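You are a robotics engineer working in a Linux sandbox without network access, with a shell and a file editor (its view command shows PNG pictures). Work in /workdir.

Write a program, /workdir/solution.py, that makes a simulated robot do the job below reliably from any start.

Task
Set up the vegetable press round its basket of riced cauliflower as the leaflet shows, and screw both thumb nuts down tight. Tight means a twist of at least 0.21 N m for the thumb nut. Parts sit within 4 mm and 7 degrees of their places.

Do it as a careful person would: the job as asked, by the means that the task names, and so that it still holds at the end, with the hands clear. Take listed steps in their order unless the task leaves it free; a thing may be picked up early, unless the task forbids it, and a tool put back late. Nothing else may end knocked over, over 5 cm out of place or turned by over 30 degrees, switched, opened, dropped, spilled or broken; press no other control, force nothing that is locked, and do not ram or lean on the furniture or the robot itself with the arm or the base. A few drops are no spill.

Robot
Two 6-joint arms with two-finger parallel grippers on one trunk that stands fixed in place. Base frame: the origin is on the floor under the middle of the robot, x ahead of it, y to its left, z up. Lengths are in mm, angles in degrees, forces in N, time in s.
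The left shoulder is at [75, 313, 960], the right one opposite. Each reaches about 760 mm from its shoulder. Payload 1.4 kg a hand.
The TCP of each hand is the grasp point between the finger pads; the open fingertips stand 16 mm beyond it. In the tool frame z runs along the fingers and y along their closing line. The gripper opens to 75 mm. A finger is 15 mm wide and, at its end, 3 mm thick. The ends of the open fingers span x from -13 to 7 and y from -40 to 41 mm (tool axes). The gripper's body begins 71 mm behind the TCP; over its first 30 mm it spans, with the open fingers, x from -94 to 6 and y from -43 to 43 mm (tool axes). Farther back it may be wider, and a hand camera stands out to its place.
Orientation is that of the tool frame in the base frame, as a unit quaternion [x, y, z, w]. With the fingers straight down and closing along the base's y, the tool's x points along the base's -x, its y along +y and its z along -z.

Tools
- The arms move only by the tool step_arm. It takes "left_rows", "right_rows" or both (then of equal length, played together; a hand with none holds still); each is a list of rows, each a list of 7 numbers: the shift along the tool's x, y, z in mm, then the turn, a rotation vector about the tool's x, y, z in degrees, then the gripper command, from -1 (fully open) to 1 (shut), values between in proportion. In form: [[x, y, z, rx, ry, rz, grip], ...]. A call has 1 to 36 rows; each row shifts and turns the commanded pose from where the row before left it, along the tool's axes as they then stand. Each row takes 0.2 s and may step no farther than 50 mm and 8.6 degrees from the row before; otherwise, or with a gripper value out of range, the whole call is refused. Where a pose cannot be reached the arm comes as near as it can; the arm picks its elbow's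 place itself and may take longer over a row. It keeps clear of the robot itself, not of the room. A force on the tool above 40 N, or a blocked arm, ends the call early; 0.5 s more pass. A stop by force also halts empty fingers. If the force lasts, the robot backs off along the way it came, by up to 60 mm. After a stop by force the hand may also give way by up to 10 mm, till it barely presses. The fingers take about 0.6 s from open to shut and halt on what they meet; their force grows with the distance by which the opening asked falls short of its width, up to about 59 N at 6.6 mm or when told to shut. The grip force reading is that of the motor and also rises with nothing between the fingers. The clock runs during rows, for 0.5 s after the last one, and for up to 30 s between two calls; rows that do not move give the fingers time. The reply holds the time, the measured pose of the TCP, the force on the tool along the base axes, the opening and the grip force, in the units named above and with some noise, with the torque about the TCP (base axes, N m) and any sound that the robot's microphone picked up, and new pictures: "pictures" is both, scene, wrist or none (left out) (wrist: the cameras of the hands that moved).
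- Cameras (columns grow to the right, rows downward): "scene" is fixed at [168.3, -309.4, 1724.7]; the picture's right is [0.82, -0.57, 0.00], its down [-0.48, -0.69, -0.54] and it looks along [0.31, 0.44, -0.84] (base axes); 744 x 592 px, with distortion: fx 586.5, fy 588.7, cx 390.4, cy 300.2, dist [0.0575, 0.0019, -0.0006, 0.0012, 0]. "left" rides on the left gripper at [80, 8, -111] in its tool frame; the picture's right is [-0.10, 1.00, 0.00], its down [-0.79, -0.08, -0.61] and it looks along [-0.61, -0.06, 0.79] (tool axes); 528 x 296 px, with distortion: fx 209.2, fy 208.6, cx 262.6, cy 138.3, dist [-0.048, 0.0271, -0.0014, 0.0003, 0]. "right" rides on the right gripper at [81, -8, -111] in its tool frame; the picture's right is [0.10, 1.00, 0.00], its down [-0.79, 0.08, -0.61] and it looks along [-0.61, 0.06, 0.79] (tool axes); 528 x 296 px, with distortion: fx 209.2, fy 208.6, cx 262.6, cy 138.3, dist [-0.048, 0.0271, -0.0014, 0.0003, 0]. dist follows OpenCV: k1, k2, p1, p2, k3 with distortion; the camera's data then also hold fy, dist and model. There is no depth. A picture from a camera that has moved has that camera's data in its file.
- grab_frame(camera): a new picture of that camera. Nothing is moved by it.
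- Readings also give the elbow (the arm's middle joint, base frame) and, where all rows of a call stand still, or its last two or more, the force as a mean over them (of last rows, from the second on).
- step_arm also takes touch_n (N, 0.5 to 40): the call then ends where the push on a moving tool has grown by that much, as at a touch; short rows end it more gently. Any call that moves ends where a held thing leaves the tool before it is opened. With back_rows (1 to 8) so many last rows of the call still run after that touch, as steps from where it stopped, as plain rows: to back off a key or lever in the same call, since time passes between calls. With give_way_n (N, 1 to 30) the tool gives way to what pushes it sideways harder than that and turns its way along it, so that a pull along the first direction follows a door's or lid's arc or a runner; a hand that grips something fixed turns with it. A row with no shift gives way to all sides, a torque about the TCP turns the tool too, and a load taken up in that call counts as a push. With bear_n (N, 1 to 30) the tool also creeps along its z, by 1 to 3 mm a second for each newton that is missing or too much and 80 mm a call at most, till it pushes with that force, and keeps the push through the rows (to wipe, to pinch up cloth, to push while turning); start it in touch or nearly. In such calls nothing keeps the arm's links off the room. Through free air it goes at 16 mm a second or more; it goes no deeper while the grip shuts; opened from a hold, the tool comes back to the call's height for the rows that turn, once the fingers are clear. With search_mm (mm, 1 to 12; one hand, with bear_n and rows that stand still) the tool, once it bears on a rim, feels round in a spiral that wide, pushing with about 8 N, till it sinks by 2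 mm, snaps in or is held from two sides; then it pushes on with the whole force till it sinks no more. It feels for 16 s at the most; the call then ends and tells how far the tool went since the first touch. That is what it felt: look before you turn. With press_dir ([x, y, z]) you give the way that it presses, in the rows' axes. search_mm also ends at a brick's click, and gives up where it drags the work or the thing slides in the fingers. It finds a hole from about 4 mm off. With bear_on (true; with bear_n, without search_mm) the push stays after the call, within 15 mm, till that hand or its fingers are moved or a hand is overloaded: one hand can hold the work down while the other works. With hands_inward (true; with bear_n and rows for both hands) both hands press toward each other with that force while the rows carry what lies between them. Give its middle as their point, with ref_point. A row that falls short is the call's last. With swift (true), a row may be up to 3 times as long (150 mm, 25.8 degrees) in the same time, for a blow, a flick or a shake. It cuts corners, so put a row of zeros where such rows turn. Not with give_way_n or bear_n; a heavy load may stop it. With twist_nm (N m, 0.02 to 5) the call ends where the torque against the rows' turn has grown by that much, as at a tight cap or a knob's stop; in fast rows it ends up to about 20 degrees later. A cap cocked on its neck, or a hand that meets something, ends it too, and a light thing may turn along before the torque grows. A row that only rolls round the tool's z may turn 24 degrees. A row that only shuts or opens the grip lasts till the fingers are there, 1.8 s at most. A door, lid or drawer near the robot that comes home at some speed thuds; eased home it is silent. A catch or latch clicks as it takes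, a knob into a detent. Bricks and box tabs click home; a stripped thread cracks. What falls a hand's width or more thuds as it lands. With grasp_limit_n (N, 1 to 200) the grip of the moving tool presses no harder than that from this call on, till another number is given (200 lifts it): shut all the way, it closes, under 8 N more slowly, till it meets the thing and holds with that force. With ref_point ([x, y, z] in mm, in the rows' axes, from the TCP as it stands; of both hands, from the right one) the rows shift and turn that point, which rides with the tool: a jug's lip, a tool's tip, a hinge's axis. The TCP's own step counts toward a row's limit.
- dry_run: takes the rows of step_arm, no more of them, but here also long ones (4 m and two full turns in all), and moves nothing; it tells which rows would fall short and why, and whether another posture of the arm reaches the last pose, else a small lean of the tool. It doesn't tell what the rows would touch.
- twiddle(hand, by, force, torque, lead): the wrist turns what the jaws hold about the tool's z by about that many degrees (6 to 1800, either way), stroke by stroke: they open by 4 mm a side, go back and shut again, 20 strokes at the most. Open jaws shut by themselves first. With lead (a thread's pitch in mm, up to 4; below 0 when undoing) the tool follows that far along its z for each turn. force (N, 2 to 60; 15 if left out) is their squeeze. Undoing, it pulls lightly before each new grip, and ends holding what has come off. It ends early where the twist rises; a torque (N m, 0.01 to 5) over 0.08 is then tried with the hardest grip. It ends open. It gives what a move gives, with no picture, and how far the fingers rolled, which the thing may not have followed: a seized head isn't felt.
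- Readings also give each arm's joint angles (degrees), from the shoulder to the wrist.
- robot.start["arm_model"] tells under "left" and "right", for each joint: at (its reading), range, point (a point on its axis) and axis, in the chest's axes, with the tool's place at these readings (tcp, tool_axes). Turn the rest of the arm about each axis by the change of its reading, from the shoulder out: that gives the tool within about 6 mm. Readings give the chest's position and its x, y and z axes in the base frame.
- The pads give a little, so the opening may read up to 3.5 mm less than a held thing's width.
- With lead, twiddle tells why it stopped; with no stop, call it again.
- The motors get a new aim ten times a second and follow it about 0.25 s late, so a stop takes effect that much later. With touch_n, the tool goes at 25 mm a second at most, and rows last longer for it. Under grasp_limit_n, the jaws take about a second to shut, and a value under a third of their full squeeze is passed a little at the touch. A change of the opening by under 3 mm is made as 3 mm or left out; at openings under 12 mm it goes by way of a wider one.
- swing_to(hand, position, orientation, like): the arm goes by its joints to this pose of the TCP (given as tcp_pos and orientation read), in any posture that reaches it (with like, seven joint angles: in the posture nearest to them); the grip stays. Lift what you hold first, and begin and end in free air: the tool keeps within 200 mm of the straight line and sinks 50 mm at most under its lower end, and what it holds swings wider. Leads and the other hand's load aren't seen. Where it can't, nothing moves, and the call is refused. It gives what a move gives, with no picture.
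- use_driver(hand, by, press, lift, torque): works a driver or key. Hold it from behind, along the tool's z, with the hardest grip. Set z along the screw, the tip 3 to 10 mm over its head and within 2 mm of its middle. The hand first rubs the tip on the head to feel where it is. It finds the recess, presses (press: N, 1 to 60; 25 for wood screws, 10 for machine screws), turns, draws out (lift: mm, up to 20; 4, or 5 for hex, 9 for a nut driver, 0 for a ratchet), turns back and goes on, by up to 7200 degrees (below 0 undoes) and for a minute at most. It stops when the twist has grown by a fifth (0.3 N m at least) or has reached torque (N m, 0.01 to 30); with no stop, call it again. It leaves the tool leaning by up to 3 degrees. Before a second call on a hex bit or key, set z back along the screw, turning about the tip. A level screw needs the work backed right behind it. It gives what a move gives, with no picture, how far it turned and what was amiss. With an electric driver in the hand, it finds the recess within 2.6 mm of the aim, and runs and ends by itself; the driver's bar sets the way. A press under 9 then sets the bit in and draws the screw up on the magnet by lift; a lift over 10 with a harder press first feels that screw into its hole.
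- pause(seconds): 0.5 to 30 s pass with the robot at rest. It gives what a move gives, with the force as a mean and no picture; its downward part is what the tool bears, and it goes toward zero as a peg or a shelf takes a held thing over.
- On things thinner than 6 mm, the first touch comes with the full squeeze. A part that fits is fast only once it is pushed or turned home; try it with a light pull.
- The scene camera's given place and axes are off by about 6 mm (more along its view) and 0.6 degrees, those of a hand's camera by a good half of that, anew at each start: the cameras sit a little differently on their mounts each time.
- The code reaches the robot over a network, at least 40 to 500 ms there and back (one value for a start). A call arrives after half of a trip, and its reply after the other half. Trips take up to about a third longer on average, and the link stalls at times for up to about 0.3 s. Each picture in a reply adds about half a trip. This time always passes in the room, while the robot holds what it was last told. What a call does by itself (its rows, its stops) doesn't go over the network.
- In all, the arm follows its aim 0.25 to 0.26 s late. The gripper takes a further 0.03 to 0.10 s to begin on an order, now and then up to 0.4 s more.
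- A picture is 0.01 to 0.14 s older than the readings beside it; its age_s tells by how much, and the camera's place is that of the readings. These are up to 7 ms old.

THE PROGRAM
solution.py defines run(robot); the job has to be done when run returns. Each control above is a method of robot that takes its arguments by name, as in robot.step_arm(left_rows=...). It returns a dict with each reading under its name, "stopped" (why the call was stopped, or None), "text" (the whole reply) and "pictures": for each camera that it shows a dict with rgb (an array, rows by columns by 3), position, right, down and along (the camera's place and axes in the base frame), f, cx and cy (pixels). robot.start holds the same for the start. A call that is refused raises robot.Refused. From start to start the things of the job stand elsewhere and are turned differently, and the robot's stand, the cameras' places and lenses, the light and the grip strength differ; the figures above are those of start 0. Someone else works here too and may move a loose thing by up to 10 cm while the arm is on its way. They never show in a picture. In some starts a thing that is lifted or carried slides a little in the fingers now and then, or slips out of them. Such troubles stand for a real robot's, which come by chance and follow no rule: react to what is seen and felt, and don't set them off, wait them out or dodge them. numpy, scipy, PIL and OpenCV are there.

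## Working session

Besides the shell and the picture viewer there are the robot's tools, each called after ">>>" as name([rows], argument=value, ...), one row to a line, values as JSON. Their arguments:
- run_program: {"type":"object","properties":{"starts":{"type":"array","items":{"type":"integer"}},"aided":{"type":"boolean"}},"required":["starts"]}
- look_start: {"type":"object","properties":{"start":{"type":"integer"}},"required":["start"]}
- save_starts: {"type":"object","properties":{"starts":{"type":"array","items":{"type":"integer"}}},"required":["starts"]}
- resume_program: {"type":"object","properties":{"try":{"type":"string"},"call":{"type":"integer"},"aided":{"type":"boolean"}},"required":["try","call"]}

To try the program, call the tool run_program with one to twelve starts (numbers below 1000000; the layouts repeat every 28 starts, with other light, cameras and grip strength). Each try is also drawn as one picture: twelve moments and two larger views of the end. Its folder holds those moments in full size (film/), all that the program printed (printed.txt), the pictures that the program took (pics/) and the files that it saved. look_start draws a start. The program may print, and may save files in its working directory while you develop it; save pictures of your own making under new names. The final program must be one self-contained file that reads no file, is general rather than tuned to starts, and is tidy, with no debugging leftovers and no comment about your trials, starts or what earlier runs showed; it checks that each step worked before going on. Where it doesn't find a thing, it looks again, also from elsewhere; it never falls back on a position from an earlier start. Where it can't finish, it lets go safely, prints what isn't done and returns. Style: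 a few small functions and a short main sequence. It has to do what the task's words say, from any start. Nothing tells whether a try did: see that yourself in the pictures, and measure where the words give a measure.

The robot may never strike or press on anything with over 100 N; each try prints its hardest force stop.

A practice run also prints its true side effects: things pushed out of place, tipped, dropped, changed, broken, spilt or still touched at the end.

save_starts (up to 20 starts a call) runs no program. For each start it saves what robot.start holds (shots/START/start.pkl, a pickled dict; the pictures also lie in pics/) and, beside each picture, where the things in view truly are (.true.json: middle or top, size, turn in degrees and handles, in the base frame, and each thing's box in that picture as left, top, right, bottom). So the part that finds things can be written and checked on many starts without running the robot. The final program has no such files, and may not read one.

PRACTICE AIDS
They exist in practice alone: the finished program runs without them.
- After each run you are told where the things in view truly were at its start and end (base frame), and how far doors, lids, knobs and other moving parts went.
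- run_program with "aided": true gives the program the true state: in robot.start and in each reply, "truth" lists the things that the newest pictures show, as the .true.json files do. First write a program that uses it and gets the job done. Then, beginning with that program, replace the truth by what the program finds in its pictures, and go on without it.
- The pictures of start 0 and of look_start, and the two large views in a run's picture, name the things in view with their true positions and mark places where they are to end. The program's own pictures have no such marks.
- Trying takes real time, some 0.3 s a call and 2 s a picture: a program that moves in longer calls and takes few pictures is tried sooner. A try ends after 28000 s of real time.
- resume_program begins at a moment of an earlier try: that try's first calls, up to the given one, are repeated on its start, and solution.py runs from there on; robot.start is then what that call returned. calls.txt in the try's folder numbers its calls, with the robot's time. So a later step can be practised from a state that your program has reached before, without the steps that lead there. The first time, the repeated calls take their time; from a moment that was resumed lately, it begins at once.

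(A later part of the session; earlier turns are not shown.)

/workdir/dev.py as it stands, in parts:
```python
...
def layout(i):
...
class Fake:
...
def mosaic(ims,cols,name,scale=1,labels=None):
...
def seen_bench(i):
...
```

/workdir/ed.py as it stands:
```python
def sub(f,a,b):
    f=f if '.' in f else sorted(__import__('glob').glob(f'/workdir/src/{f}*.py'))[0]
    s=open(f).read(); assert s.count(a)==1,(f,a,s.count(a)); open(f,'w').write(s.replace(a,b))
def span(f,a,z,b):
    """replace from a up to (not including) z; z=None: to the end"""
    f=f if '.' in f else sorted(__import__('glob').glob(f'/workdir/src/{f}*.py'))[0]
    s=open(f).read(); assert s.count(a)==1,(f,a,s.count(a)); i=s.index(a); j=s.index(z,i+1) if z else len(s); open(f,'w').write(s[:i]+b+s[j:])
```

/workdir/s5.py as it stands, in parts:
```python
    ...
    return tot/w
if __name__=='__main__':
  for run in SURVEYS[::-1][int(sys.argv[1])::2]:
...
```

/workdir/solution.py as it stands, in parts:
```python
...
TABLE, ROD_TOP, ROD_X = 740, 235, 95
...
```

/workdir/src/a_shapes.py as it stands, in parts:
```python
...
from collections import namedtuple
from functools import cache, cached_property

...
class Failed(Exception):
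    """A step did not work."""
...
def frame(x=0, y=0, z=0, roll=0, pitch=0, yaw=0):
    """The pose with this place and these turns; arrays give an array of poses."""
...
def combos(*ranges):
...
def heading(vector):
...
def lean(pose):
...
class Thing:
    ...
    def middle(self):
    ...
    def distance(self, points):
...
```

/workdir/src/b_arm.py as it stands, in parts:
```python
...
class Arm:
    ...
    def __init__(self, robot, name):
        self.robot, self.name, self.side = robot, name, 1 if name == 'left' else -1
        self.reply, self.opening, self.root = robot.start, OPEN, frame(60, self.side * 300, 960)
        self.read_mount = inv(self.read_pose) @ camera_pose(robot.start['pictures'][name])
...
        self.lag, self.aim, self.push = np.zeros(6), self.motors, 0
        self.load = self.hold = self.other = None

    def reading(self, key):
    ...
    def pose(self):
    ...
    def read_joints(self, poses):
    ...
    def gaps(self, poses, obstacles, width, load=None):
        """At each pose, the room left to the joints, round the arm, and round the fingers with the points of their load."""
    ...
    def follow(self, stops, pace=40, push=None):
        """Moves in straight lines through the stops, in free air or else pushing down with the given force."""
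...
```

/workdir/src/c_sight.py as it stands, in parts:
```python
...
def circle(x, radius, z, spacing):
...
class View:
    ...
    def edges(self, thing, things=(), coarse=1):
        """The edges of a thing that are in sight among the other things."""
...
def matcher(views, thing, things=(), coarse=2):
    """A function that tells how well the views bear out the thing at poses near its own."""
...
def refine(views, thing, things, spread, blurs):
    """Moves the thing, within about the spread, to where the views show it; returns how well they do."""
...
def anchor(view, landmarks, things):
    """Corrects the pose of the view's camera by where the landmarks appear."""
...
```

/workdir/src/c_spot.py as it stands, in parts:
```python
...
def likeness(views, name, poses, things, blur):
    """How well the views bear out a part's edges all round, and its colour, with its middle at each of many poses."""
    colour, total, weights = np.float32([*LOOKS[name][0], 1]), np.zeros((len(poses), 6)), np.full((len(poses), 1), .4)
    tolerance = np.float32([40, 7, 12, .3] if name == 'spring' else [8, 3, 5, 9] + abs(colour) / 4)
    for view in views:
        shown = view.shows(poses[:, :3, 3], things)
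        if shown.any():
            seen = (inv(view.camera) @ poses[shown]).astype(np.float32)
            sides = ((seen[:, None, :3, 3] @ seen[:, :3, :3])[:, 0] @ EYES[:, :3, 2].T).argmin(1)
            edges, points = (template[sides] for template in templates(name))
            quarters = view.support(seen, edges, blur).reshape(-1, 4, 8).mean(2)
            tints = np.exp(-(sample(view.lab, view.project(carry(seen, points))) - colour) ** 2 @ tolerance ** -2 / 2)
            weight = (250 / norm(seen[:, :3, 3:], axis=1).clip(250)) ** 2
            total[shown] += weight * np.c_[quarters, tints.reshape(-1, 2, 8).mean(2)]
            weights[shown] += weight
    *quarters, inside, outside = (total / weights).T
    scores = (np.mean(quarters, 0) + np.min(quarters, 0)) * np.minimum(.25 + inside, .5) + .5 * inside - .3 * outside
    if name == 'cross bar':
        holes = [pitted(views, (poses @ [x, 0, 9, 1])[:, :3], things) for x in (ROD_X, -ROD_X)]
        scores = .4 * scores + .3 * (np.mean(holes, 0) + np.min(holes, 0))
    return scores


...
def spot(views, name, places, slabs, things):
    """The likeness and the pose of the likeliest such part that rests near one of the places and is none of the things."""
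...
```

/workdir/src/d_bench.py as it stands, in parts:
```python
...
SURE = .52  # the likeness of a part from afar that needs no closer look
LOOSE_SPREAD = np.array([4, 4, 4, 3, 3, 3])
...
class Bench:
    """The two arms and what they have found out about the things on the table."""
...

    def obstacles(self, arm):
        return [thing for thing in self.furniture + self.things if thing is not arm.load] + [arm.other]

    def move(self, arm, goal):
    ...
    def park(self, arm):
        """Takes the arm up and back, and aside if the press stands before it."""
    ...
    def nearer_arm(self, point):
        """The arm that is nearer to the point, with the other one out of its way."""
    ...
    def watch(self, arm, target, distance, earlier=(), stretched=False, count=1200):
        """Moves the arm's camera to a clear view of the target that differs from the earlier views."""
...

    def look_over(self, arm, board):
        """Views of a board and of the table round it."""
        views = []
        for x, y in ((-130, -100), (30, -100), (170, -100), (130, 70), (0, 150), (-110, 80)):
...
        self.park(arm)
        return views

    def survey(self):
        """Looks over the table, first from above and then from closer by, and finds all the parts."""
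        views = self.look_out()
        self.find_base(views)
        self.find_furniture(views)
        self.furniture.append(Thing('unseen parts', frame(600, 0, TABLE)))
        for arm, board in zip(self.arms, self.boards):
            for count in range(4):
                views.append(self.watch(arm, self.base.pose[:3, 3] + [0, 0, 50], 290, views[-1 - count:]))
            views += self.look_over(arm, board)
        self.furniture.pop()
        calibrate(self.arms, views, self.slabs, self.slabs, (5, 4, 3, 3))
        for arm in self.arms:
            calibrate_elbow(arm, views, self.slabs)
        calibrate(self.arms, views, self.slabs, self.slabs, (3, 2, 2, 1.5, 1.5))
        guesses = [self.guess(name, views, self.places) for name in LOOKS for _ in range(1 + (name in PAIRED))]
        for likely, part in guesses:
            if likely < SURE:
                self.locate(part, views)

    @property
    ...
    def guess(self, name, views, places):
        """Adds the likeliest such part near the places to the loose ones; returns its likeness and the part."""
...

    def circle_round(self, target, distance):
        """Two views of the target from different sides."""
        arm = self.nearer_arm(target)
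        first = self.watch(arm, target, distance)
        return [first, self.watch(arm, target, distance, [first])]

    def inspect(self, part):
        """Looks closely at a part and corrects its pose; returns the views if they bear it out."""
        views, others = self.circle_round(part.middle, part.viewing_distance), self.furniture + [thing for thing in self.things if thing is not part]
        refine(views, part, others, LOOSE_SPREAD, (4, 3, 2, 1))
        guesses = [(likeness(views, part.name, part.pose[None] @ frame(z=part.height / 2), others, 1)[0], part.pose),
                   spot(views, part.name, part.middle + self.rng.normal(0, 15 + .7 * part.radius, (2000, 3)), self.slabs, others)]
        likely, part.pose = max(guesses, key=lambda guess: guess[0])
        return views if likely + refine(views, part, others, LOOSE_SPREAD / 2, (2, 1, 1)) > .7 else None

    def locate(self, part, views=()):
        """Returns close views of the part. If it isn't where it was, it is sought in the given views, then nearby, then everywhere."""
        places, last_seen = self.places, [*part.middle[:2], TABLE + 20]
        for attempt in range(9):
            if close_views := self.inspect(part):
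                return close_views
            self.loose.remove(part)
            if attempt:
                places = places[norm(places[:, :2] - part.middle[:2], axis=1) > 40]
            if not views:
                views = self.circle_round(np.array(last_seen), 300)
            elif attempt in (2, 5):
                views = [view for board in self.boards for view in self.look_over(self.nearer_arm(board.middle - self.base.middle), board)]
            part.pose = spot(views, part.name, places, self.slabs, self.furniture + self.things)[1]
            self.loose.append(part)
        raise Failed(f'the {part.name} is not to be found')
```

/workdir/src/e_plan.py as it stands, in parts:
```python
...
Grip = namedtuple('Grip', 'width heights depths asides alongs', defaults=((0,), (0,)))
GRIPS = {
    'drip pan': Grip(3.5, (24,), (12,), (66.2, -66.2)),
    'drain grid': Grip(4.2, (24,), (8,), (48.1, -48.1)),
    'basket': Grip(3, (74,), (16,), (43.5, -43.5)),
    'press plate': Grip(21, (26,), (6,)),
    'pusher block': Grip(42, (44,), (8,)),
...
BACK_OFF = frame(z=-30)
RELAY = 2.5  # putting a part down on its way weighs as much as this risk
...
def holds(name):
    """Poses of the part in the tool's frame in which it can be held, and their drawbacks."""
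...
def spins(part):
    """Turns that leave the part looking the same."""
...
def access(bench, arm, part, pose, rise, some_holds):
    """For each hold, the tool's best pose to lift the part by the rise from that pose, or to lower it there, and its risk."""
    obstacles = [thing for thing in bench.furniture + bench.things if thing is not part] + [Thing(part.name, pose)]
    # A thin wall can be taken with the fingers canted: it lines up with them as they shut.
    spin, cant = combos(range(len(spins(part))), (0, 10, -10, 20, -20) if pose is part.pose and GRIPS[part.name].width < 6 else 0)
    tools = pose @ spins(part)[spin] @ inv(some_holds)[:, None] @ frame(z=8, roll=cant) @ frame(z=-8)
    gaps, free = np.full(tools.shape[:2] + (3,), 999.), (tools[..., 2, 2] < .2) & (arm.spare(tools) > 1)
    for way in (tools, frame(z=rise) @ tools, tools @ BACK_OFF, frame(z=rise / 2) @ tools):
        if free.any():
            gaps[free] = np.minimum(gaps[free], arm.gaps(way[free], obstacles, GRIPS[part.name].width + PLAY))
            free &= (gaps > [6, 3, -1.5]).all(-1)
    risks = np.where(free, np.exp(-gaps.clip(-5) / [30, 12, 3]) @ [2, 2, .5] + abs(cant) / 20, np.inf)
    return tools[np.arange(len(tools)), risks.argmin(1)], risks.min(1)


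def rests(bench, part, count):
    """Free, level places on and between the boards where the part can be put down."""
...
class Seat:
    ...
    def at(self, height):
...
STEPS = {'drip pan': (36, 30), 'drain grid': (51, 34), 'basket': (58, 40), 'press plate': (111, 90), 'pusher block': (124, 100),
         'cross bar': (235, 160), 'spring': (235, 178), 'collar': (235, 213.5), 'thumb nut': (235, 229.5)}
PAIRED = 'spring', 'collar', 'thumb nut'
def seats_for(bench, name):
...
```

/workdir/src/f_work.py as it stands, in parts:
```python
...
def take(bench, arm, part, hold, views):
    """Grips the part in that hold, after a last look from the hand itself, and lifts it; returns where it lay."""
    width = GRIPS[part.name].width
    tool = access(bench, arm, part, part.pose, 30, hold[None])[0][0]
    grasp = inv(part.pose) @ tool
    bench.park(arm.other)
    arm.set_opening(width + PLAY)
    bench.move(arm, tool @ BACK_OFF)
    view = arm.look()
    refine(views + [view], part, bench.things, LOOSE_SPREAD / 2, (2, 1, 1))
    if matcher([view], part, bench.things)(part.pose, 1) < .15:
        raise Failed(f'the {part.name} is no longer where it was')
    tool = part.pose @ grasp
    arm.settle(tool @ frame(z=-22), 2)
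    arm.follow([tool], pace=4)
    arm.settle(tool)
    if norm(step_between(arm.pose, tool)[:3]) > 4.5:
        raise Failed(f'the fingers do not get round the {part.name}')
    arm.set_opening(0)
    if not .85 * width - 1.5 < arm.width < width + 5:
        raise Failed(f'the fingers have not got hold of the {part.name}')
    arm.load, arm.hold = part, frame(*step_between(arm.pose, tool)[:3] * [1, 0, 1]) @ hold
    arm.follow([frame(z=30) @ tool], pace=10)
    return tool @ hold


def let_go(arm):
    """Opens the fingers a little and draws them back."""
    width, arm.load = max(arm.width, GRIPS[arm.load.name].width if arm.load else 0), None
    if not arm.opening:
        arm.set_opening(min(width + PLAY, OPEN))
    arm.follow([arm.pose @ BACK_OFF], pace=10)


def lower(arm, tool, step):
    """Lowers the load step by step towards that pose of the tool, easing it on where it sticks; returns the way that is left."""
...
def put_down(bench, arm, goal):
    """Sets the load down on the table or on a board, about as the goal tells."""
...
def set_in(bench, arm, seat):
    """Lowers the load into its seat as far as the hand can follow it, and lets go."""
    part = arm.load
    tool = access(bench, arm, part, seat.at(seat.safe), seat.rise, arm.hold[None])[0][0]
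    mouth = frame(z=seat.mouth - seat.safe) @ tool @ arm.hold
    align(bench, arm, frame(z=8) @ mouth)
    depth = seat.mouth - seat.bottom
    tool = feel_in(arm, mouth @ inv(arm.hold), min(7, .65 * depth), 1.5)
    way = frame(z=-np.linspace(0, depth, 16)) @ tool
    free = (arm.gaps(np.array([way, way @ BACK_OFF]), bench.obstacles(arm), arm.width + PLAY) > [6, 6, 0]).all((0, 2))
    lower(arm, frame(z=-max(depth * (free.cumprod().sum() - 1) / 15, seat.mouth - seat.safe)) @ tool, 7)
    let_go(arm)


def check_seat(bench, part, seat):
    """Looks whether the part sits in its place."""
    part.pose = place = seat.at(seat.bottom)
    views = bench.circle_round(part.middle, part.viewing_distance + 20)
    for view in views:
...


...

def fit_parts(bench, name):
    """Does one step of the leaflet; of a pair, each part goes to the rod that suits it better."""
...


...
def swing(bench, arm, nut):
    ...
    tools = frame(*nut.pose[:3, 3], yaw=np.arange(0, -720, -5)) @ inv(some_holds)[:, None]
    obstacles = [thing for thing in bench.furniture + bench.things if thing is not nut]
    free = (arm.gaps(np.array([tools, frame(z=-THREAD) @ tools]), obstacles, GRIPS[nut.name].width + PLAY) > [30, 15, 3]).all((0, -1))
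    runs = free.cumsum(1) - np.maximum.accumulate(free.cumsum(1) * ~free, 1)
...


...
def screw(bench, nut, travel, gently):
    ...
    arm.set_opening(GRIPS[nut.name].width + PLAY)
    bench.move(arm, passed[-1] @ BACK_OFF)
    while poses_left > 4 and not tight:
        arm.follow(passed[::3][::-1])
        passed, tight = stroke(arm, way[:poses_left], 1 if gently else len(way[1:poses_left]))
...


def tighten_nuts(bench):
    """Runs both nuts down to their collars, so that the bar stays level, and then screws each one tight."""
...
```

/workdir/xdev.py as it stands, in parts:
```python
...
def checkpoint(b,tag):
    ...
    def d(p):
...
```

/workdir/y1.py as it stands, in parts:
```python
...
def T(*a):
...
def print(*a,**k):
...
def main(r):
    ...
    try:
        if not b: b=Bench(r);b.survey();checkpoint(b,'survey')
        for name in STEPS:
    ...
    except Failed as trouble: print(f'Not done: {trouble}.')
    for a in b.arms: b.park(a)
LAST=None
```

```bash
cd /workdir && python3 - <<'EOF'
from ed import *
sub('a',"from functools","from contextlib import suppress\nfrom functools")
sub('c_sp',".4 * scores + .3 * (np.mean",".33 * scores + .35 * (np.mean")
sub('b',"        self.load = self.hold = self.other = None\n","        self.other, self.engaged = None, False  # engaged: the fingers are round a part\n        self.load = self.hold = self.origin = None  # what it carries, that part's pose in the tool's frame, and where it lay\n")
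sub('d','''        for likely, part in guesses:
            if likely < SURE:
                self.locate(part, views)
''','''        for likely, part in guesses:
            if likely < SURE and not self.inspect(part):
                self.seek(part, views, 3)
''')
span('d',"    def inspect",None,'''    def inspect(self, part):
        """Looks closely at a part and corrects its pose; returns the views if each of them bears it out."""
        others = self.besides(part)
        for _ in range(3):
            views = self.circle_round(part.middle, part.viewing_distance)
            refine(views, part, others, LOOSE_SPREAD, (4, 3, 2, 1))
            guesses = [(likeness(views, part.name, part.centred[None], others, 1)[0], part.pose),
                       spot(views, part.name, part.middle + self.rng.normal(0, 20 + part.radius / 1.5, (2500, 3)), self.slabs, others)]
            likely, part.pose = max(guesses, key=lambda guess: guess[0])
            if likely < .32:
                return None
            refine(views, part, others, LOOSE_SPREAD / 2, (2, 1, 1))
            if all(likeness([view], part.name, part.centred[None], others, 1.5) + matcher([view], part, others)(part.pose, 1) > .42 for view in views):
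                return views

    def seek(self, part, views, tries):
        """Inspects the places where the views make a part likeliest, one after the other; returns close views once it is found."""
        places = self.places
        for _ in range(tries):
            part.pose = spot(views, part.name, places, self.slabs, self.besides(part))[1]
            places = places[part.distance(places + [0, 0, 15]) > 20]
            if close_views := self.inspect(part):
                return close_views

    def locate(self, part):
        """Returns close views of a part. If it isn't where it was, it is sought nearby, and then everywhere."""
        last_seen = np.r_[part.middle[:2], TABLE + 20]
        views = self.inspect(part) or self.seek(part, self.circle_round(last_seen, 300, 3), 2)
        views = views or self.seek(part, self.look_over(), 4)
        if not views:
            raise Failed(f'the {part.name} is not to be found')
        return views
''')
span('d',"    def circle_round","    def inspect",'''    def circle_round(self, target, distance, count=2):
        """Views of the target from different sides."""
        arm, views = self.nearer_arm(target), []
        for _ in range(count):
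            views.append(self.watch(arm, target, distance, views))
        return views

''')
sub('d','''    def obstacles(self, arm):
        return [thing for thing in self.furniture + self.things if thing is not arm.load] + [arm.other]
''','''    def besides(self, part):
        return [thing for thing in self.furniture + self.things if thing is not part]

    def obstacles(self, arm):
        return self.besides(arm.load) + [arm.other]
''')
span('d',"    def look_over","    def survey",'''    def look_over(self):
        """Views of the press, of both boards and of the table round them."""
        views = []
        for arm, board in zip(self.arms, self.boards):
            self.park(arm.other)
            for count in range(4):
                views.append(self.watch(arm, self.base.pose[:3, 3] + [0, 0, 50], 290, views[-1 - count:], stretched=count == 3))
            for x, y in ((-130, -100), (30, -100), (170, -100), (130, 70), (0, 150), (-110, 80)):
                views.append(self.watch(arm, (board.pose @ [x, arm.side * y, 10, 1])[:3], 250, views[-1:], stretched=True))
        return views

''')
span('d',"        for arm, board in zip(self.arms, self.boards):\n            for count","        self.furniture.pop()","        views += self.look_over()\n")
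sub('e',"[thing for thing in bench.furniture + bench.things if thing is not part] + [Thing","bench.besides(part) + [Thing")
sub('f',"    obstacles = [thing for thing in bench.furniture + bench.things if thing is not nut]\n","")
sub('f',"@ tools]), obstacles,","@ tools]), bench.besides(nut),")
sub('f',"and lifts it; returns where it lay.","and lifts it.")
sub('f',"    if matcher([view], part, bench.things)(part.pose, 1) < .15:","    if len(view.edges(part, bench.things)) > 40 and matcher([view], part, bench.things)(part.pose, 1) < .13:")
sub('f',"    tool = part.pose @ grasp\n","    tool, arm.engaged = part.pose @ grasp, True\n")
sub('f',"    arm.load, arm.hold = part, frame(","    arm.load, arm.origin, arm.hold = part, tool @ hold, frame(")
sub('f',"    return tool @ hold\n","")
sub('f',"    arm.follow([arm.pose @ BACK_OFF], pace=10)\n","    arm.follow([arm.pose @ BACK_OFF], pace=10)\n    arm.engaged = False\n")
sub('f',"    lower(arm, frame(z=-max(depth","    with suppress(Failed):\n        lower(arm, frame(z=-max(depth")
span('f',"def check_seat","def fit_parts",'''def seated(bench, part, seat):
    """Looks whether a part that was last near its seat sits in it."""
    place, last = seat.at(seat.bottom), part.pose
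    for _ in range(2 * (norm((last - place)[:2, 3]) < 25)):
        part.pose = place
        views = bench.circle_round(part.middle, part.viewing_distance + 20)
        for view in views:
            anchor(view, [bench.base], bench.things)
        match = refine(views, part, bench.things, LOOSE_SPREAD * [.5, .5, 1, .7, .7, .3], (4, 3, 2, 1))
        if match > .2 and norm((part.pose - place)[:3, 3]) < 5 and lean(part.pose) < 6:
            part.pose = place
            return True
    return False


def free_hand(bench, arm):
    """Puts down what the hand still holds, or draws the fingers back from what they were about to take."""
    if arm.load:
        arm.follow([frame(z=15) @ arm.pose], pace=5)
        choices = [access(bench, arm, arm.load, pose, 30, arm.hold[None]) for pose in (arm.origin, *rests(bench, arm.load, 10))]
        put_down(bench, arm, min(choices, key=lambda choice: choice[1])[0][0] @ arm.hold)
    elif arm.engaged:
        let_go(arm)


def move_on(bench, part, seat):
    """Takes a loose part to its seat or, where no one hold will do for that, to a better place to take it from."""
    views = bench.locate(part)
    leg = seat.leg(part)
    if leg.risk > RELAY + .5:
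        leg = seat.leg(part, 14)
    if leg.risk == np.inf:
        raise Failed(f'neither hand can take the {part.name} to its place')
    take(bench, leg.arm, part, leg.hold, views)
    if leg.goal is None:
        set_in(bench, leg.arm, seat)
    else:
        put_down(bench, leg.arm, leg.goal)


def fit_part(bench, part, seat):
    for _ in range(12):
        try:
            for arm in bench.arms:
                free_hand(bench, arm)
            if seated(bench, part, seat):
                bench.loose.remove(part)
                bench.fitted.append(part)
                return
            move_on(bench, part, seat)
        except Failed as trouble:
            print(f'Trying again: {trouble}.')
    raise Failed(f'the {part.name} could not be fitted')


''')
sub('f',"    bench.move(arm, passed[-1] @ BACK_OFF)\n","    bench.move(arm, passed[-1] @ BACK_OFF)\n    arm.engaged = True\n")
sub('/workdir/y1.py',"    for a in b.arms: b.park(a)\n","    withdraw(b)\n")
sub('/workdir/y1.py',"checkpoint(b,'survey')","checkpoint(b,'survey');T(*[a.errors.round(1) for a in b.arms])")
open('main.txt','w').write('''

# ---------------------------------------------------------------- the job

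def withdraw(bench):
    """Leaves both hands empty and clear of everything."""
    for finish in (free_hand, Bench.park) if bench.base else ():
        for arm in bench.arms:
            with suppress(Failed):
                finish(bench, arm)


def run(robot):
    bench = Bench(robot)
    try:
        bench.survey()
        for name in STEPS:
            fit_parts(bench, name)
        tighten_nuts(bench)
    except Failed as trouble:
        missing = [name for name in STEPS if sum(part.name == name for part in bench.fitted) <= (name in PAIRED)]
        print(f'Stopped: {trouble}. Not done:', *(f'fitting a {name},' for name in missing), 'tightening the thumb nuts.')
    withdraw(bench)
''')
EOF
python3 p1.py 0 16; python3 tab.py 2>/dev/null | head -40 | cut -c1-220
```

```text
16 pan:l45/3.4, bar:r-15/3.7,r25/0.5, spr:l-60/inf, col:l50/1.6, 15s
== press base
0 [419, 266, 857] yaw -178 tilt 0 z[740, 975]
1 [387, 136, 857] yaw -163 tilt 0 z[740, 975]
2 [451, 33, 857] yaw -88 tilt 0 z[740, 975]
3 [438, 98, 857] yaw 154 tilt 0 z[740, 975]
4 [442, 77, 857] yaw -159 tilt 0 z[740, 975]
5 [362, -34, 857] yaw -94 tilt 0 z[740, 975]
6 [391, 107, 857] yaw -81 tilt 0 z[740, 975]
7 [404, 186, 857] yaw 28 tilt 0 z[740, 975]
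8 [399, 101, 857] yaw -165 tilt 0 z[740, 975]
9 [391, 120, 857] yaw -173 tilt 0 z[740, 975]
10 [328, 186, 857] yaw 167 tilt 0 z[740, 975]
11 [431, 91, 857] yaw -78 tilt 0 z[740, 975]
12 [339, -4, 857] yaw 173 tilt 0 z[740, 975]
13 [426, 58, 857] yaw -167 tilt 0 z[740, 975]
14 [472, 165, 857] yaw 7 tilt 0 z[740, 975]
15 [316, 176, 857] yaw -1 tilt 0 z[740, 975]
16 [467, -149, 857] yaw 152 tilt 0 z[740, 975]
17 [500, 121, 857] yaw 159 tilt 0 z[740, 975]
18 [457, 143, 857] yaw -89 tilt 0 z[740, 975]
19 [441, 68, 857] yaw 4 tilt 0 z[740, 975]
20 [350, 100, 857] yaw -153 tilt 0 z[740, 975]
21 [446, 108, 857] yaw 14 tilt 0 z[740, 975]
22 [376, 152, 857] yaw -87 tilt 0 z[740, 975]
23 [466, 148, 857] yaw -176 tilt 0 z[740, 975]
24 [434, 165, 857] yaw -91 tilt 0 z[740, 975]
25 [433, 54, 857] yaw -94 tilt 0 z[740, 975]
26 [411, 99, 857] yaw 9 tilt 0 z[740, 975]
27 [402, 58, 857] yaw -85 tilt 0 z[740, 975]
{(250.0, 160.0, 235.0)}
== drip pan
0 [541, 580, 760] yaw -84 tilt 0 z[748, 772]
1 [418, 478, 760] yaw -83 tilt 0 z[748, 772]
2 [502, 382, 760] yaw -88 tilt 0 z[748, 772]
3 [530, 450, 760] yaw -93 tilt 0 z[748, 772]
4 [541, 431, 760] yaw -86 tilt 0 z[748, 772]
5 [447, 318, 760] yaw -92 tilt 0 z[748, 772]
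6 [426, 460, 760] yaw -87 tilt 0 z[748, 772]
7 [431, 552, 760] yaw -84 tilt 0 z[748, 772]
8 [526, 430, 760] yaw -96 tilt 0 z[748, 772]
```

```bash
cd /workdir && cat > p3.py <<'EOF'
from dev import *
def plan_view(b,name='a'):
    x,y=np.mgrid[850:100:-1.5,750:-750:-1.5];im=np.full(x.shape+(3,),235,np.uint8)
    for z in (743,746,752,760,768,775,790,900):
        for t in b.furniture+b.things:
            im[t.distance(np.dstack([x,y,0*x+z]))<0]=np.random.default_rng(sum(map(ord,t.name))).integers(0,220,3)
    for a in b.arms: cv2.circle(im,(int((750-a.root[1,3])/1.5),495),8,(0,0,0),-1)
    for t in b.loose: cv2.putText(im,t.name.split()[-1],(int((750-t.middle[1])/1.5),int((850-t.middle[0])/1.5)),0,.4,(0,0,0))
    return im
if __name__=='__main__':
    b=seen_bench(16);mosaic([plan_view(b)],1,'a')
    for t in b.loose: print(t.name,t.middle.round(),round(lean(t.pose)),round(heading(t.pose[:,2])))
    print([t.raw for t in layout(16) if t.name=='spring'])
EOF
python3 p3.py
```

```text
drip pan [741.  64. 760.] 0 0
drain grid [612. 166. 760.] 0 0
basket [ 352. -486.  785.] 0 0
press plate [ 230. -348.  765.] 0 0
pusher block [482. 106. 778.] 0 0
cross bar [ 195. -491.  763.] 7 -74
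spring [666. -54. 766.] 0 0
collar [622. -71. 752.] 0 0
spring [ 453. -327.  758.] 0 0
collar [ 329. -305.  752.] 0 0
thumb nut [570.  -2. 758.] 0 0
thumb nut [ 273. -223.  758.] 0 0
[{'name': 'spring', 'centre': [656.0, -50.0, 766.0], 'size': [17.0, 17.0, 36.0], 'yaw': -44.0, 'tilt': 0, 'foot_top_z': [748.0, 784.0]}, {'name': 'spring', 'centre': [444.0, -324.0, 758.0], 'size': [17.0, 17.0, 36.0], 'yaw': -101.0, 'tilt': 0, 'foot_top_z': [740.0, 776.0], 'box': [251, 105, 260, 122]}]
```

View /workdir/v/a.png

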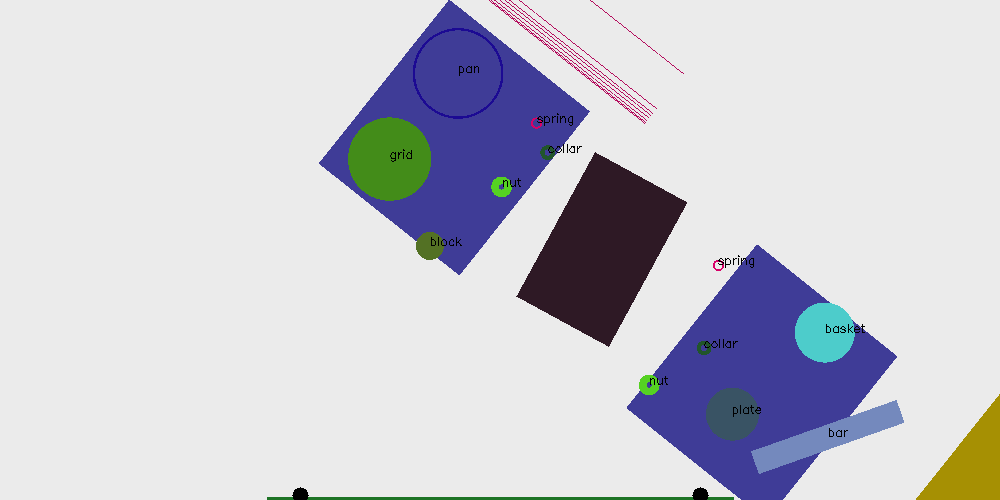

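```bash
cd /workdir && cat > p4.py <<'EOF'
from dev import *
b=seen_bench(16);print([j['range'] for j in Fake(16).start['arm_model']['left']['joints']]);part=[t for t in b.loose if t.name=='spring'][0]
for n in list(STEPS)[:6]:
    t=[t for t in b.loose if t.name==n][0];b.loose.remove(t);s=seats_for(b,n)[0];t.pose=s.at(s.bottom);b.fitted.append(t)
GRIPS['spring']=Grip(17,(26,31),(6,1.5));H,D=holds('spring');tilt,h,d,_,_=combos(np.arange(-60,141,5),*GRIPS['spring'][1:])
for a in b.arms:
    print(a.errors[:12].round(1))
    for cant in (0,15,-15):
        T=part.pose@spins(part)[:36]@inv(H)[:,None]@frame(z=8,roll=cant)@frame(z=-8);G=a.gaps(T,b.besides(part),29);m=(G-[6,3,-1.5]).min(-1)
        for k in np.argsort(-m.ravel())[:3]:
            i,j=np.unravel_index(k,m.shape);print(a.name,cant,tilt[i],h[i],d[i],j*10,G[i,j].round(1),a.read_joints(T[i,j]).round())
EOF
python3 p4.py
```

```text
Traceback (most recent call last):
  File "/workdir/p4.py", line 2, in <module>
    b=seen_bench(16);print([j['range'] for j in Fake(16).start['arm_model']['left']['joints']]);part=[t for t in b.loose if t.name=='spring'][0]
                                                ~~~~~~~~~~~~~~~~~~~~~~~~~~~~~~~~~~~^^^^^^^^^^
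KeyError: 'joints'
```

```bash
cd /workdir && ls && wc -l src/*.py main.txt && cat mk.sh && cat src/a_shapes.py src/b_arm.py
```

```text
c1.py
c10.py
c11.py
c12.py
c13.py
c2.py
c3.py
c4.py
c5.py
c6.py
c7.py
c8.py
c9.py
cam.py
d1.py
d2.py
d3.py
d4.py
d5.py
d6.py
d7.py
dev.py
ed.py
fit0.py
g4.py
g5.py
g6.py
geo.py
geo2.py
geo3.py
j1.py
j2.py
j3.py
j4.py
k1.py
k2.py
kin.py
lg.py
main.txt
mk.sh
o0.txt
o1.txt
old_e.txt
p1.py
p2.py
p3.py
p4.py
pics
rec.py
runs
s1.py
s2.py
s3.py
s4.py
s5.py
s6.py
s7.py
s8.py
seen
shots
shots.py
solution.py
src
start0
t1.py
t2.py
t3.py
t4.py
tab.py
tr.sh
v
x1.py
x10.py
x11.py
x12.py
x2.py
x3.py
x4.py
x5.py
x6.py
x7.py
x8.py
x9.py
x_common.py
xdev.py
y1.py
  141 src/a_shapes.py
  251 src/b_arm.py
  336 src/c_sight.py
   96 src/c_spot.py
  196 src/d_bench.py
  106 src/e_plan.py
  244 src/f_work.py
   23 main.txt
 1393 total
#!/bin/bash
( echo 'import os; os.environ["OMP_NUM_THREADS"]=os.environ["OPENBLAS_NUM_THREADS"]="1"'; cat src/*.py rec.py xdev.py "$@" ) > solution.py
"""Sets up the vegetable press as its leaflet shows and screws both thumb nuts down tight.

Lengths are in mm, angles in degrees; a pose is a 4 x 4 matrix in the base frame.
"""
from collections import namedtuple
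from contextlib import suppress
from functools import cache, cached_property

import cv2
import numpy as np
from numpy.linalg import inv, norm
from scipy.spatial.distance import cdist
from scipy.spatial.transform import Rotation


class Failed(Exception):
    """A step did not work."""


# ---------------------------------------------------------------- poses

def frame(x=0, y=0, z=0, roll=0, pitch=0, yaw=0):
    """The pose with this place and these turns; arrays give an array of poses."""
    x, y, z, *turns = np.broadcast_arrays(x, y, z, roll, pitch, yaw)
    (a, b, c), (d, e, f) = np.cos(np.radians(turns)), np.sin(np.radians(turns))
    cells = [c * b, c * e * d - f * a, c * e * a + f * d, x,
             f * b, f * e * d + c * a, f * e * a - c * d, y,
             -e, b * d, b * a, z, 0 * a, 0 * a, 0 * a, 0 * a + 1]
    return np.stack(cells, -1).reshape(x.shape + (4, 4))


def rigid(rotation, place):
    pose = np.zeros(np.shape(place)[:-1] + (4, 4))
    pose[..., :3, :3], pose[..., :3, 3], pose[..., 3, 3] = rotation, place, 1
    return pose


def carry(pose, points):
    """Points given in the pose's frame, in the frame around it."""
    return points @ np.swapaxes(pose[..., :3, :3], -1, -2) + pose[..., None, :3, 3]


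def step_between(a, b):
    """Shift and rotation vector that lead from pose a to pose b, in a's axes."""
    change = inv(a) @ b
    return np.concatenate([change[..., :3, 3], Rotation.from_matrix(change[..., :3, :3]).as_rotvec(True)], -1)


def stepped(pose, step):
    return pose @ rigid(Rotation.from_rotvec(step[..., 3:], True).as_matrix(), step[..., :3])


def line(a, b, shift, turn):
    """Poses from a to b, no more than that shift and turn apart."""
    step = step_between(a, b)
    count = int(max(norm(step[:3]) / shift, norm(step[3:]) / turn)) + 1
    return stepped(a, np.linspace(0, 1, count + 1)[:, None] * step)


def combos(*ranges):
    return [grid.ravel() for grid in np.meshgrid(*ranges, indexing='ij')]


def heading(vector):
    return np.degrees(np.arctan2(vector[..., 1], vector[..., 0]))


def lean(pose):
    return np.degrees(np.arccos(np.clip(pose[..., 2, 2], -1, 1)))


# ---------------------------------------------------------------- things

TABLE, ROD_TOP, ROD_X = 740, 235, 95
ROUNDING = 1.4  # the rounded top edges of the base and the boards show this much below their tops
Tube = namedtuple('Tube', 'radius low high bore x rings', defaults=(0, 0, 2))
Box = namedtuple('Box', 'half_x half_y low high')
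SHAPES = {
    'base': [Box(123.3, 78.9, 5.3, 28.9), Tube(73.3, 28.9, 34.6, 71.2)] + [Tube(3.8, 35, ROD_TOP - 1, 0, x) for x in (ROD_X, -ROD_X)],
    'drip pan': [Tube(68, 0, 24, 64.5), Tube(64.5, 0, 4)],
    'drain grid': [Tube(50.2, 0, 24, 46), Tube(62.5, 3.3, 7)],
    'basket': [Tube(45, 0, 74, 42), Tube(42, 0, 49)],
    'press plate': [Tube(39.7, 3, 10.5), Tube(10.8, 10.5, 34)],
    'pusher block': [Tube(21, 0, 60)],
    'cross bar': [Box(116, 18, 0, 18)] + [Tube(4.8, 0, 18, 0, x) for x in (ROD_X, -ROD_X)],
    'spring': [Tube(8.5, 0, 36, 5.7, rings=4)],
    'collar': [Tube(11, 0, 9, 4.7)],
    'thumb nut': [Tube(8, 0, 9.5, 4), Tube(15.5, 9.5, 21, 4)],
    'board': [Box(157.2, 134.9, 1.6, 6.6)],
    'leaflet': [Box(.5, 210, 0, 309)],
    'stand': [Box(174, 415, 800, 882), Box(105, 350, 882, 960)],
    'unseen parts': [Box(500, 900, 0, 85)],
    'wall': [Box(900, 100, 0, 2000)],
}


class Thing:
    """A known shape whose pose has its origin in the middle of its foot."""

    def __init__(self, name, pose):
        self.name, self.pose, self.shape = name, pose, SHAPES[name]
        self.height, self.radius = max(solid.high for solid in self.shape), max(solid[0] for solid in self.shape)
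        self.size = norm([self.radius, self.height / 2, getattr(self.shape[0], 'half_y', 0)])
        self.viewing_distance = 170 + self.radius ** 2 / 120

    @property
    def middle(self):
        return self.pose[:3, 3] + self.pose[:3, 2] * self.height / 2

    def distance(self, points):
        x, y, z = np.moveaxis((points - self.pose[:3, 3]) @ self.pose[:3, :3], -1, 0)
        least = np.inf
        for solid in self.shape:
            if isinstance(solid, Box):
                aside = corner(abs(x) - solid.half_x, abs(y) - solid.half_y)
            else:
                out = np.hypot(x - solid.x, y)
                aside = np.maximum(out - solid.radius, solid.bore - out) if solid.bore else out - solid.radius
            least = np.minimum(least, corner(aside, np.maximum(solid.low - z, z - solid.high)))
        return least

    def skin(self):
        """Points on the top and the bottom of each solid, in the thing's own frame."""
        points = []
        for solid in self.shape:
            if isinstance(solid, Box):
                x, y = combos(np.linspace(-solid.half_x, solid.half_x, 20), [-solid.half_y, 0, solid.half_y])
            else:
                out, around = combos(np.arange(solid.radius, solid.bore, -22), np.linspace(0, 2 * np.pi, 4 + int(solid.radius / 3), False))
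                x, y = solid.x + out * np.cos(around), out * np.sin(around)
            points += [np.c_[x, y, 0 * x + z] for z in (solid.low, solid.high)]
        return np.vstack(points)

    def nudged(self, values):
        """The pose after a shift and a turn about the thing's middle, in its own axes."""
        return stepped(self.pose @ frame(z=self.height / 2), values) @ frame(z=-self.height / 2)


def corner(a, b):
    """Signed distance to a corner from the signed distances to its two faces."""
    return np.hypot(np.maximum(a, 0), np.maximum(b, 0)) + np.minimum(np.maximum(a, b), 0)


# ---------------------------------------------------------------- the arms

UPPER, FORE, BEND, WRIST, HAND, ASIDE = 264, 252.3, 13.75, 73.8, 166.2, 43.9
LIMITS = np.array([[-148, 173], [-88, 118], [32, 165], [-88, 88], [2, 178], [-118, 118]])
LINK_WEIGHTS = [(11.8, 0, 132), (8.8, 0, 126), (7.8, 0, 50), (7.8, -35, -95)]  # N, at this x and z
SOFTNESS, SLACK = np.array([0, .06, .02, .5, .9, 0]), np.array([.11, .3, .04, .04, .1, 0])  # per N m; either way
FRICTION = np.array([.18, .2, .2, .27, .3, .35])  # how far each joint trails its command when it bears no weight
STIFFNESS = np.array([1.4, 1.4, 1.4, .22, .2, .2])  # N m for each degree that a joint is kept from its command
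OPEN = 75
# Sections of a finger in tool axes: z, thickness, x of its back edge. Its front edge is straight.
BLADE = np.array([[15.8, 2.4, -4.7], [8, 3.9, -12.2], [0, 5.3, -18.7], [-10, 7, -25], [-20, 11, -31.5],
                  [-30, 15.2, -38], [-40, 19.4, -46], [-56, 24, -93]])
FRONT = 6.6
PAD = frame(1, 0, 12)
# Balls (x, y, z, radius) that cover the upper arm, the forearm, the wrist and the hand.
LINK_BALLS = [
    [[0, 0, z, 55] for z in (130, 200, 264)],
    [[0, 0, z, 50] for z in (70, 130, 190, 252)],
    [[0, 0, 74, 45], [-40, 0, 74, 42], [-72, 0, 74, 42]],
    [[x, y, -84, 22] for x in (-80, -56, -32, -8) for y in (-30, 0, 30)] + [[-44, 0, z, 38] for z in (-115, -145)]
    + [[x, 0, -120, 13] for x in (0, 15, 30, 45, 60, 72)] + [[91, y, -124, 23] for y in (-6, 6)],
]


def links(side, joints):
    """Poses of the upper arm, the forearm, the wrist and the tool."""
    swing, shoulder, elbow, bend, tip, roll = np.moveaxis(joints, -1, 0)
    upper = frame(60, side * 300, 960, yaw=-side * swing) @ frame(20, pitch=shoulder)
    fore = upper @ frame(z=UPPER, pitch=elbow - BEND)
    wrist = fore @ frame(z=FORE, pitch=bend + BEND)
    hand = wrist @ frame(z=WRIST, roll=side * (90 - tip)) @ frame(yaw=-side * roll)
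    return upper, fore, wrist, hand @ frame(ASIDE, 0, HAND)


def solve_joints(side, tool):
    """Joint angles for a tool pose."""
    wrist = (tool @ [-ASIDE, 0, -HAND, 1])[..., :3] - [60, side * 300, 960]
    axes = frame(yaw=-heading(wrist)) @ tool
    pitch = np.arctan2(axes[..., 0, 2], axes[..., 2, 2]) % (2 * np.pi)
    out = np.hypot(wrist[..., 0], wrist[..., 1]) - 20 - WRIST * np.sin(pitch)
    up = wrist[..., 2] - WRIST * np.cos(pitch)
    elbow = np.arccos(np.clip((out ** 2 + up ** 2 - UPPER ** 2 - FORE ** 2) / (2 * UPPER * FORE), -1, 1))
    shoulder = np.arctan2(out, up) - np.arctan2(FORE * np.sin(elbow), UPPER + FORE * np.cos(elbow))
    angles = [-side * np.radians(heading(wrist)), shoulder, elbow, pitch - shoulder - elbow,
              side * np.arcsin(np.clip(axes[..., 1, 2], -1, 1)), -side * np.arctan2(axes[..., 1, 0], axes[..., 1, 1])]
    return np.degrees(np.stack(angles, -1)) + [0, 0, BEND, -BEND, 90, 0]


def finger_balls(width):
    balls = []
    for z, thickness, back in BLADE:
        radius = thickness / 2
        for x in np.linspace(FRONT - radius, back + radius, int((FRONT - back) / (4 + radius)) + 1):
            balls += [[x, side * (width / 2 + radius), min(z, BLADE[0, 0] - radius), radius * 1.15] for side in (1, -1)]
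    return np.array(balls)


def camera_pose(picture):
    return rigid(Rotation.from_matrix(np.c_[picture['right'], picture['down'], picture['along']]).as_matrix(), picture['position'])


def torques(side, joints, weights):
    """The torque that weights on the links put on each joint."""
    frames = links(side, joints[..., None, :] + np.eye(7, 6))
    energy = sum(weight * (pose @ [x, 0, z, 1])[..., 2] for pose, (weight, x, z) in zip(frames[-len(weights):], weights))
    return np.degrees(energy[..., 6:] - energy[..., :6]) / 1000


def sag(side, joints, push):
    """How far each joint stands beyond its reading while the tool pushes down with that force."""
    torque = torques(side, joints, LINK_WEIGHTS) - torques(side, joints, [(push, 0, 12)])
    return torque * SOFTNESS + np.tanh(torque * 20) * SLACK


def stretch(joints):
    """How far the arm is stretched straight ahead, up to about 1: the elbow's reading may be further off there."""
    return (np.cos(np.radians(joints[..., 0])) * (151 - joints[..., 2]) - 88).clip(0) / 28


class Arm:
    """One arm: where its tool truly is, where it can go, and how it gets there."""

    def __init__(self, robot, name):
        self.robot, self.name, self.side = robot, name, 1 if name == 'left' else -1
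        self.reply, self.opening, self.root = robot.start, OPEN, frame(60, self.side * 300, 960)
        self.read_mount = inv(self.read_pose) @ camera_pose(robot.start['pictures'][name])
        self.errors = np.zeros(19)  # of the joints' zeros, the root's pose, the camera's mount and the stretched elbow
        self.lag, self.aim, self.push = np.zeros(6), self.motors, 0
        self.other, self.engaged = None, False  # engaged: the fingers are round a part
        self.load = self.hold = self.origin = None  # what it carries, that part's pose in the tool's frame, and where it lay

    def reading(self, key):
        return np.array(self.reply[f'{self.name}_{key}'])

    @property
    def read_pose(self):
        return rigid(Rotation.from_quat(self.reading('orientation')).as_matrix(), self.reading('tcp_pos'))

    @property
    def width(self):
        return float(self.reading('width'))

    @property
    def motors(self):
        return solve_joints(self.side, self.read_pose)

    @property
    def joints(self):
        return self.motors + sag(self.side, self.motors, self.push) + self.lag

    @property
    def pose(self):
        return self.tool_pose(self.joints)

    @property
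    def mount(self):
        return stepped(self.read_mount, self.errors[..., 12:18])

    @property
    def root_error(self):
        return stepped(self.root, self.errors[..., 6:12]) @ inv(self.root)

    def joint_errors(self, joints):
        return self.errors[..., :6] + (self.errors[..., 18] * stretch(joints))[..., None] * [0, 0, 1, 0, 0, 0]

    def tool_pose(self, joints):
        return self.root_error @ links(self.side, joints + self.joint_errors(joints))[-1]

    def read_joints(self, poses):
        joints = solve_joints(self.side, inv(self.root_error) @ poses)
        return joints - self.joint_errors(joints - self.joint_errors(joints))

    def spare(self, poses):
        """Degrees left to the nearest joint limit; below 0 the pose is out of reach."""
        joints = self.read_joints(poses)
        return np.minimum(joints - LIMITS[:, 0], LIMITS[:, 1] - joints).min(-1)

    def balls(self, poses, width):
        """Middles and radii of the balls that cover the arm at these tool poses."""
        frames = links(self.side, solve_joints(self.side, poses))[:3] + (poses, poses)
        groups = [np.array(group) for group in LINK_BALLS] + [finger_balls(width)]
        middles = [carry(pose, group[:, :3]) for pose, group in zip(frames, groups)]
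        return np.concatenate(middles, -2), np.vstack(groups)[:, 3]

    def distance(self, points):
        middles, radii = self.balls(self.pose, self.width)
        return (cdist(points.reshape(-1, 3), middles) - radii).min(1).reshape(points.shape[:-1]) - 15

    def gaps(self, poses, obstacles, width, load=None):
        """At each pose, the room left to the joints, round the arm, and round the fingers with the points of their load."""
        gaps = np.repeat(6 * self.spare(poses)[..., None], 3, -1)
        within = gaps[..., 0] > -30
        if within.any():
            middles, radii = self.balls(poses[within], width)
            if load is not None:
                middles = np.concatenate([middles, carry(poses[within], load)], 1)
                radii = np.r_[radii, np.zeros(len(load))]
            room = np.min([middles[..., 2] - TABLE] + [obstacle.distance(middles) for obstacle in obstacles], 0) - radii
            gaps[within, 1:] = np.minimum.reduceat(room, [0, sum(map(len, LINK_BALLS))], 1)
        return gaps

    def route(self, goal, obstacles, count=500):
        """Poses to pass through on a free way to the goal; what is held stays as upright as it is."""
        ends, rng = np.array([self.pose, goal]), np.random.default_rng(0)
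        load = carry(self.hold, self.load.skin()) if self.load else None
        end_gaps = self.gaps(ends, obstacles, self.width, load).clip([[-99], [-4]])

        def advance(a, b):
            """A free pose on the line from a to b, and whether it is b."""
            poses = line(a, b, 10, 3)
            from_ends = cdist(poses[:, :3, 3], ends[:, :3, 3])[..., None]
            wanted = np.minimum(end_gaps - 2 + from_ends / 6, 16).min(1)
            free = (self.gaps(poses, obstacles, self.width, load) >= wanted).all(1)
            return poses[-1 if free.all() else int(.7 * free.argmin())], free.all()

        # Two trees of ways grow from both ends towards ever wider detours until they meet.
        scale = np.linspace(0, 1, count) ** .3
        detours = stepped(ends[0], rng.uniform(-.5, 1.5, (count, 1)).clip(0, 1) * step_between(*ends))
        detours = detours if self.load else detours @ frame(pitch=scale * rng.normal(0, 30, count))
        detours[:, :3, :3] = (frame(yaw=scale * rng.normal(0, 35, count)) @ detours)[:, :3, :3]
        detours[:, :3, 3] += scale[:, None] * rng.normal([-50, 0, 150], [130, 130, 130], (count, 3))
        trees = [[[end]] for end in ends]
        for detour in detours[self.spare(detours) > 0]:
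            met = True
            for tree in trees:
                way = tree[norm(step_between(np.array([way[-1] for way in tree]), detour) * [1, 1, 1, 3, 3, 3], axis=1).argmin()]
                stop, arrived = advance(way[-1], detour)
                tree.append(way + [stop])
                met &= arrived
            if met:
                way, stops = trees[0][-1] + trees[1][-1][-2::-1], []
                while len(way) > 1:
                    way = way[next((k for k in range(len(way) - 1, 1, -1) if advance(way[0], way[k])[1]), 1):]
                    stops.append(way[0])
                return stops
        raise Failed(f'no free way for the {self.name} arm')

    def play(self, steps, **options):
        """Runs rows of shifts and turns at the present opening; returns why they stopped early, if they did."""
        rows = [[*map(float, step), 1 - 2 * float(self.opening) / OPEN] for step in steps]
        for first in range(0, len(rows), 36):
            before = self.joints[0]
            self.reply = self.robot.step_arm(**{f'{self.name}_rows': rows[first:first + 36]}, **options)
            self.lag[0] = np.clip(self.lag[0] + before - self.joints[0], -SLACK[0], SLACK[0])
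            if self.reply['stopped']:
                return self.reply['stopped']

    def check_load(self):
        if part := self.load:
            part.pose = self.pose @ self.hold
            if self.width < GRIPS[part.name].width / 3:
                self.load = None
                raise Failed(f'the {part.name} has slipped out of the fingers')

    def follow(self, stops, pace=40, push=None):
        """Moves in straight lines through the stops, in free air or else pushing down with the given force."""
        poses, self.push = [self.pose], push or 0
        for stop in stops:
            poses += list(line(poses[-1], stop, pace, 7.6)[1:])
        joints, lead, aims = self.read_joints(np.array(poses)), 0, [links(self.side, self.aim)[-1]]
        commands = joints - sag(self.side, joints, self.push) - self.lag + torques(self.side, joints, [(self.push, 0, 12)]) / STIFFNESS
        frictions = FRICTION + .08 * abs(torques(self.side, joints, LINK_WEIGHTS)) / STIFFNESS
        for change, command, friction in zip(np.diff(joints, axis=0), commands[1:], frictions[1:]):
            lead = np.clip(lead + 3 * change, -friction, friction)
            aims += list(line(aims[-1], links(self.side, command + lead)[-1], 49, 8.5)[1:])
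        stopped = self.play(step_between(np.array(aims[:-1]), np.array(aims[1:])))
        self.aim = self.motors if stopped else command + lead
        if push is None:
            self.aim = self.aim.clip(self.motors - friction, self.motors + friction)
        self.check_load()
        if stopped:
            raise Failed(f'the {self.name} arm has met something')

    def settle(self, goal, within=1.2):
        """Repeats a move until the tool is that near to the goal."""
        for _ in range(8):
            miss = step_between(self.pose, goal)
            if norm(miss[:3]) < within and norm(miss[3:]) < within:
                break
            self.follow([goal])

    def set_opening(self, opening):
        if opening != self.opening:
            self.opening = opening
            self.play(np.zeros((1, 6)))

    def look(self):
        self.play(np.zeros((1, 6)), pictures='wrist')
        return View(self, self.reply['pictures'][self.name])
```

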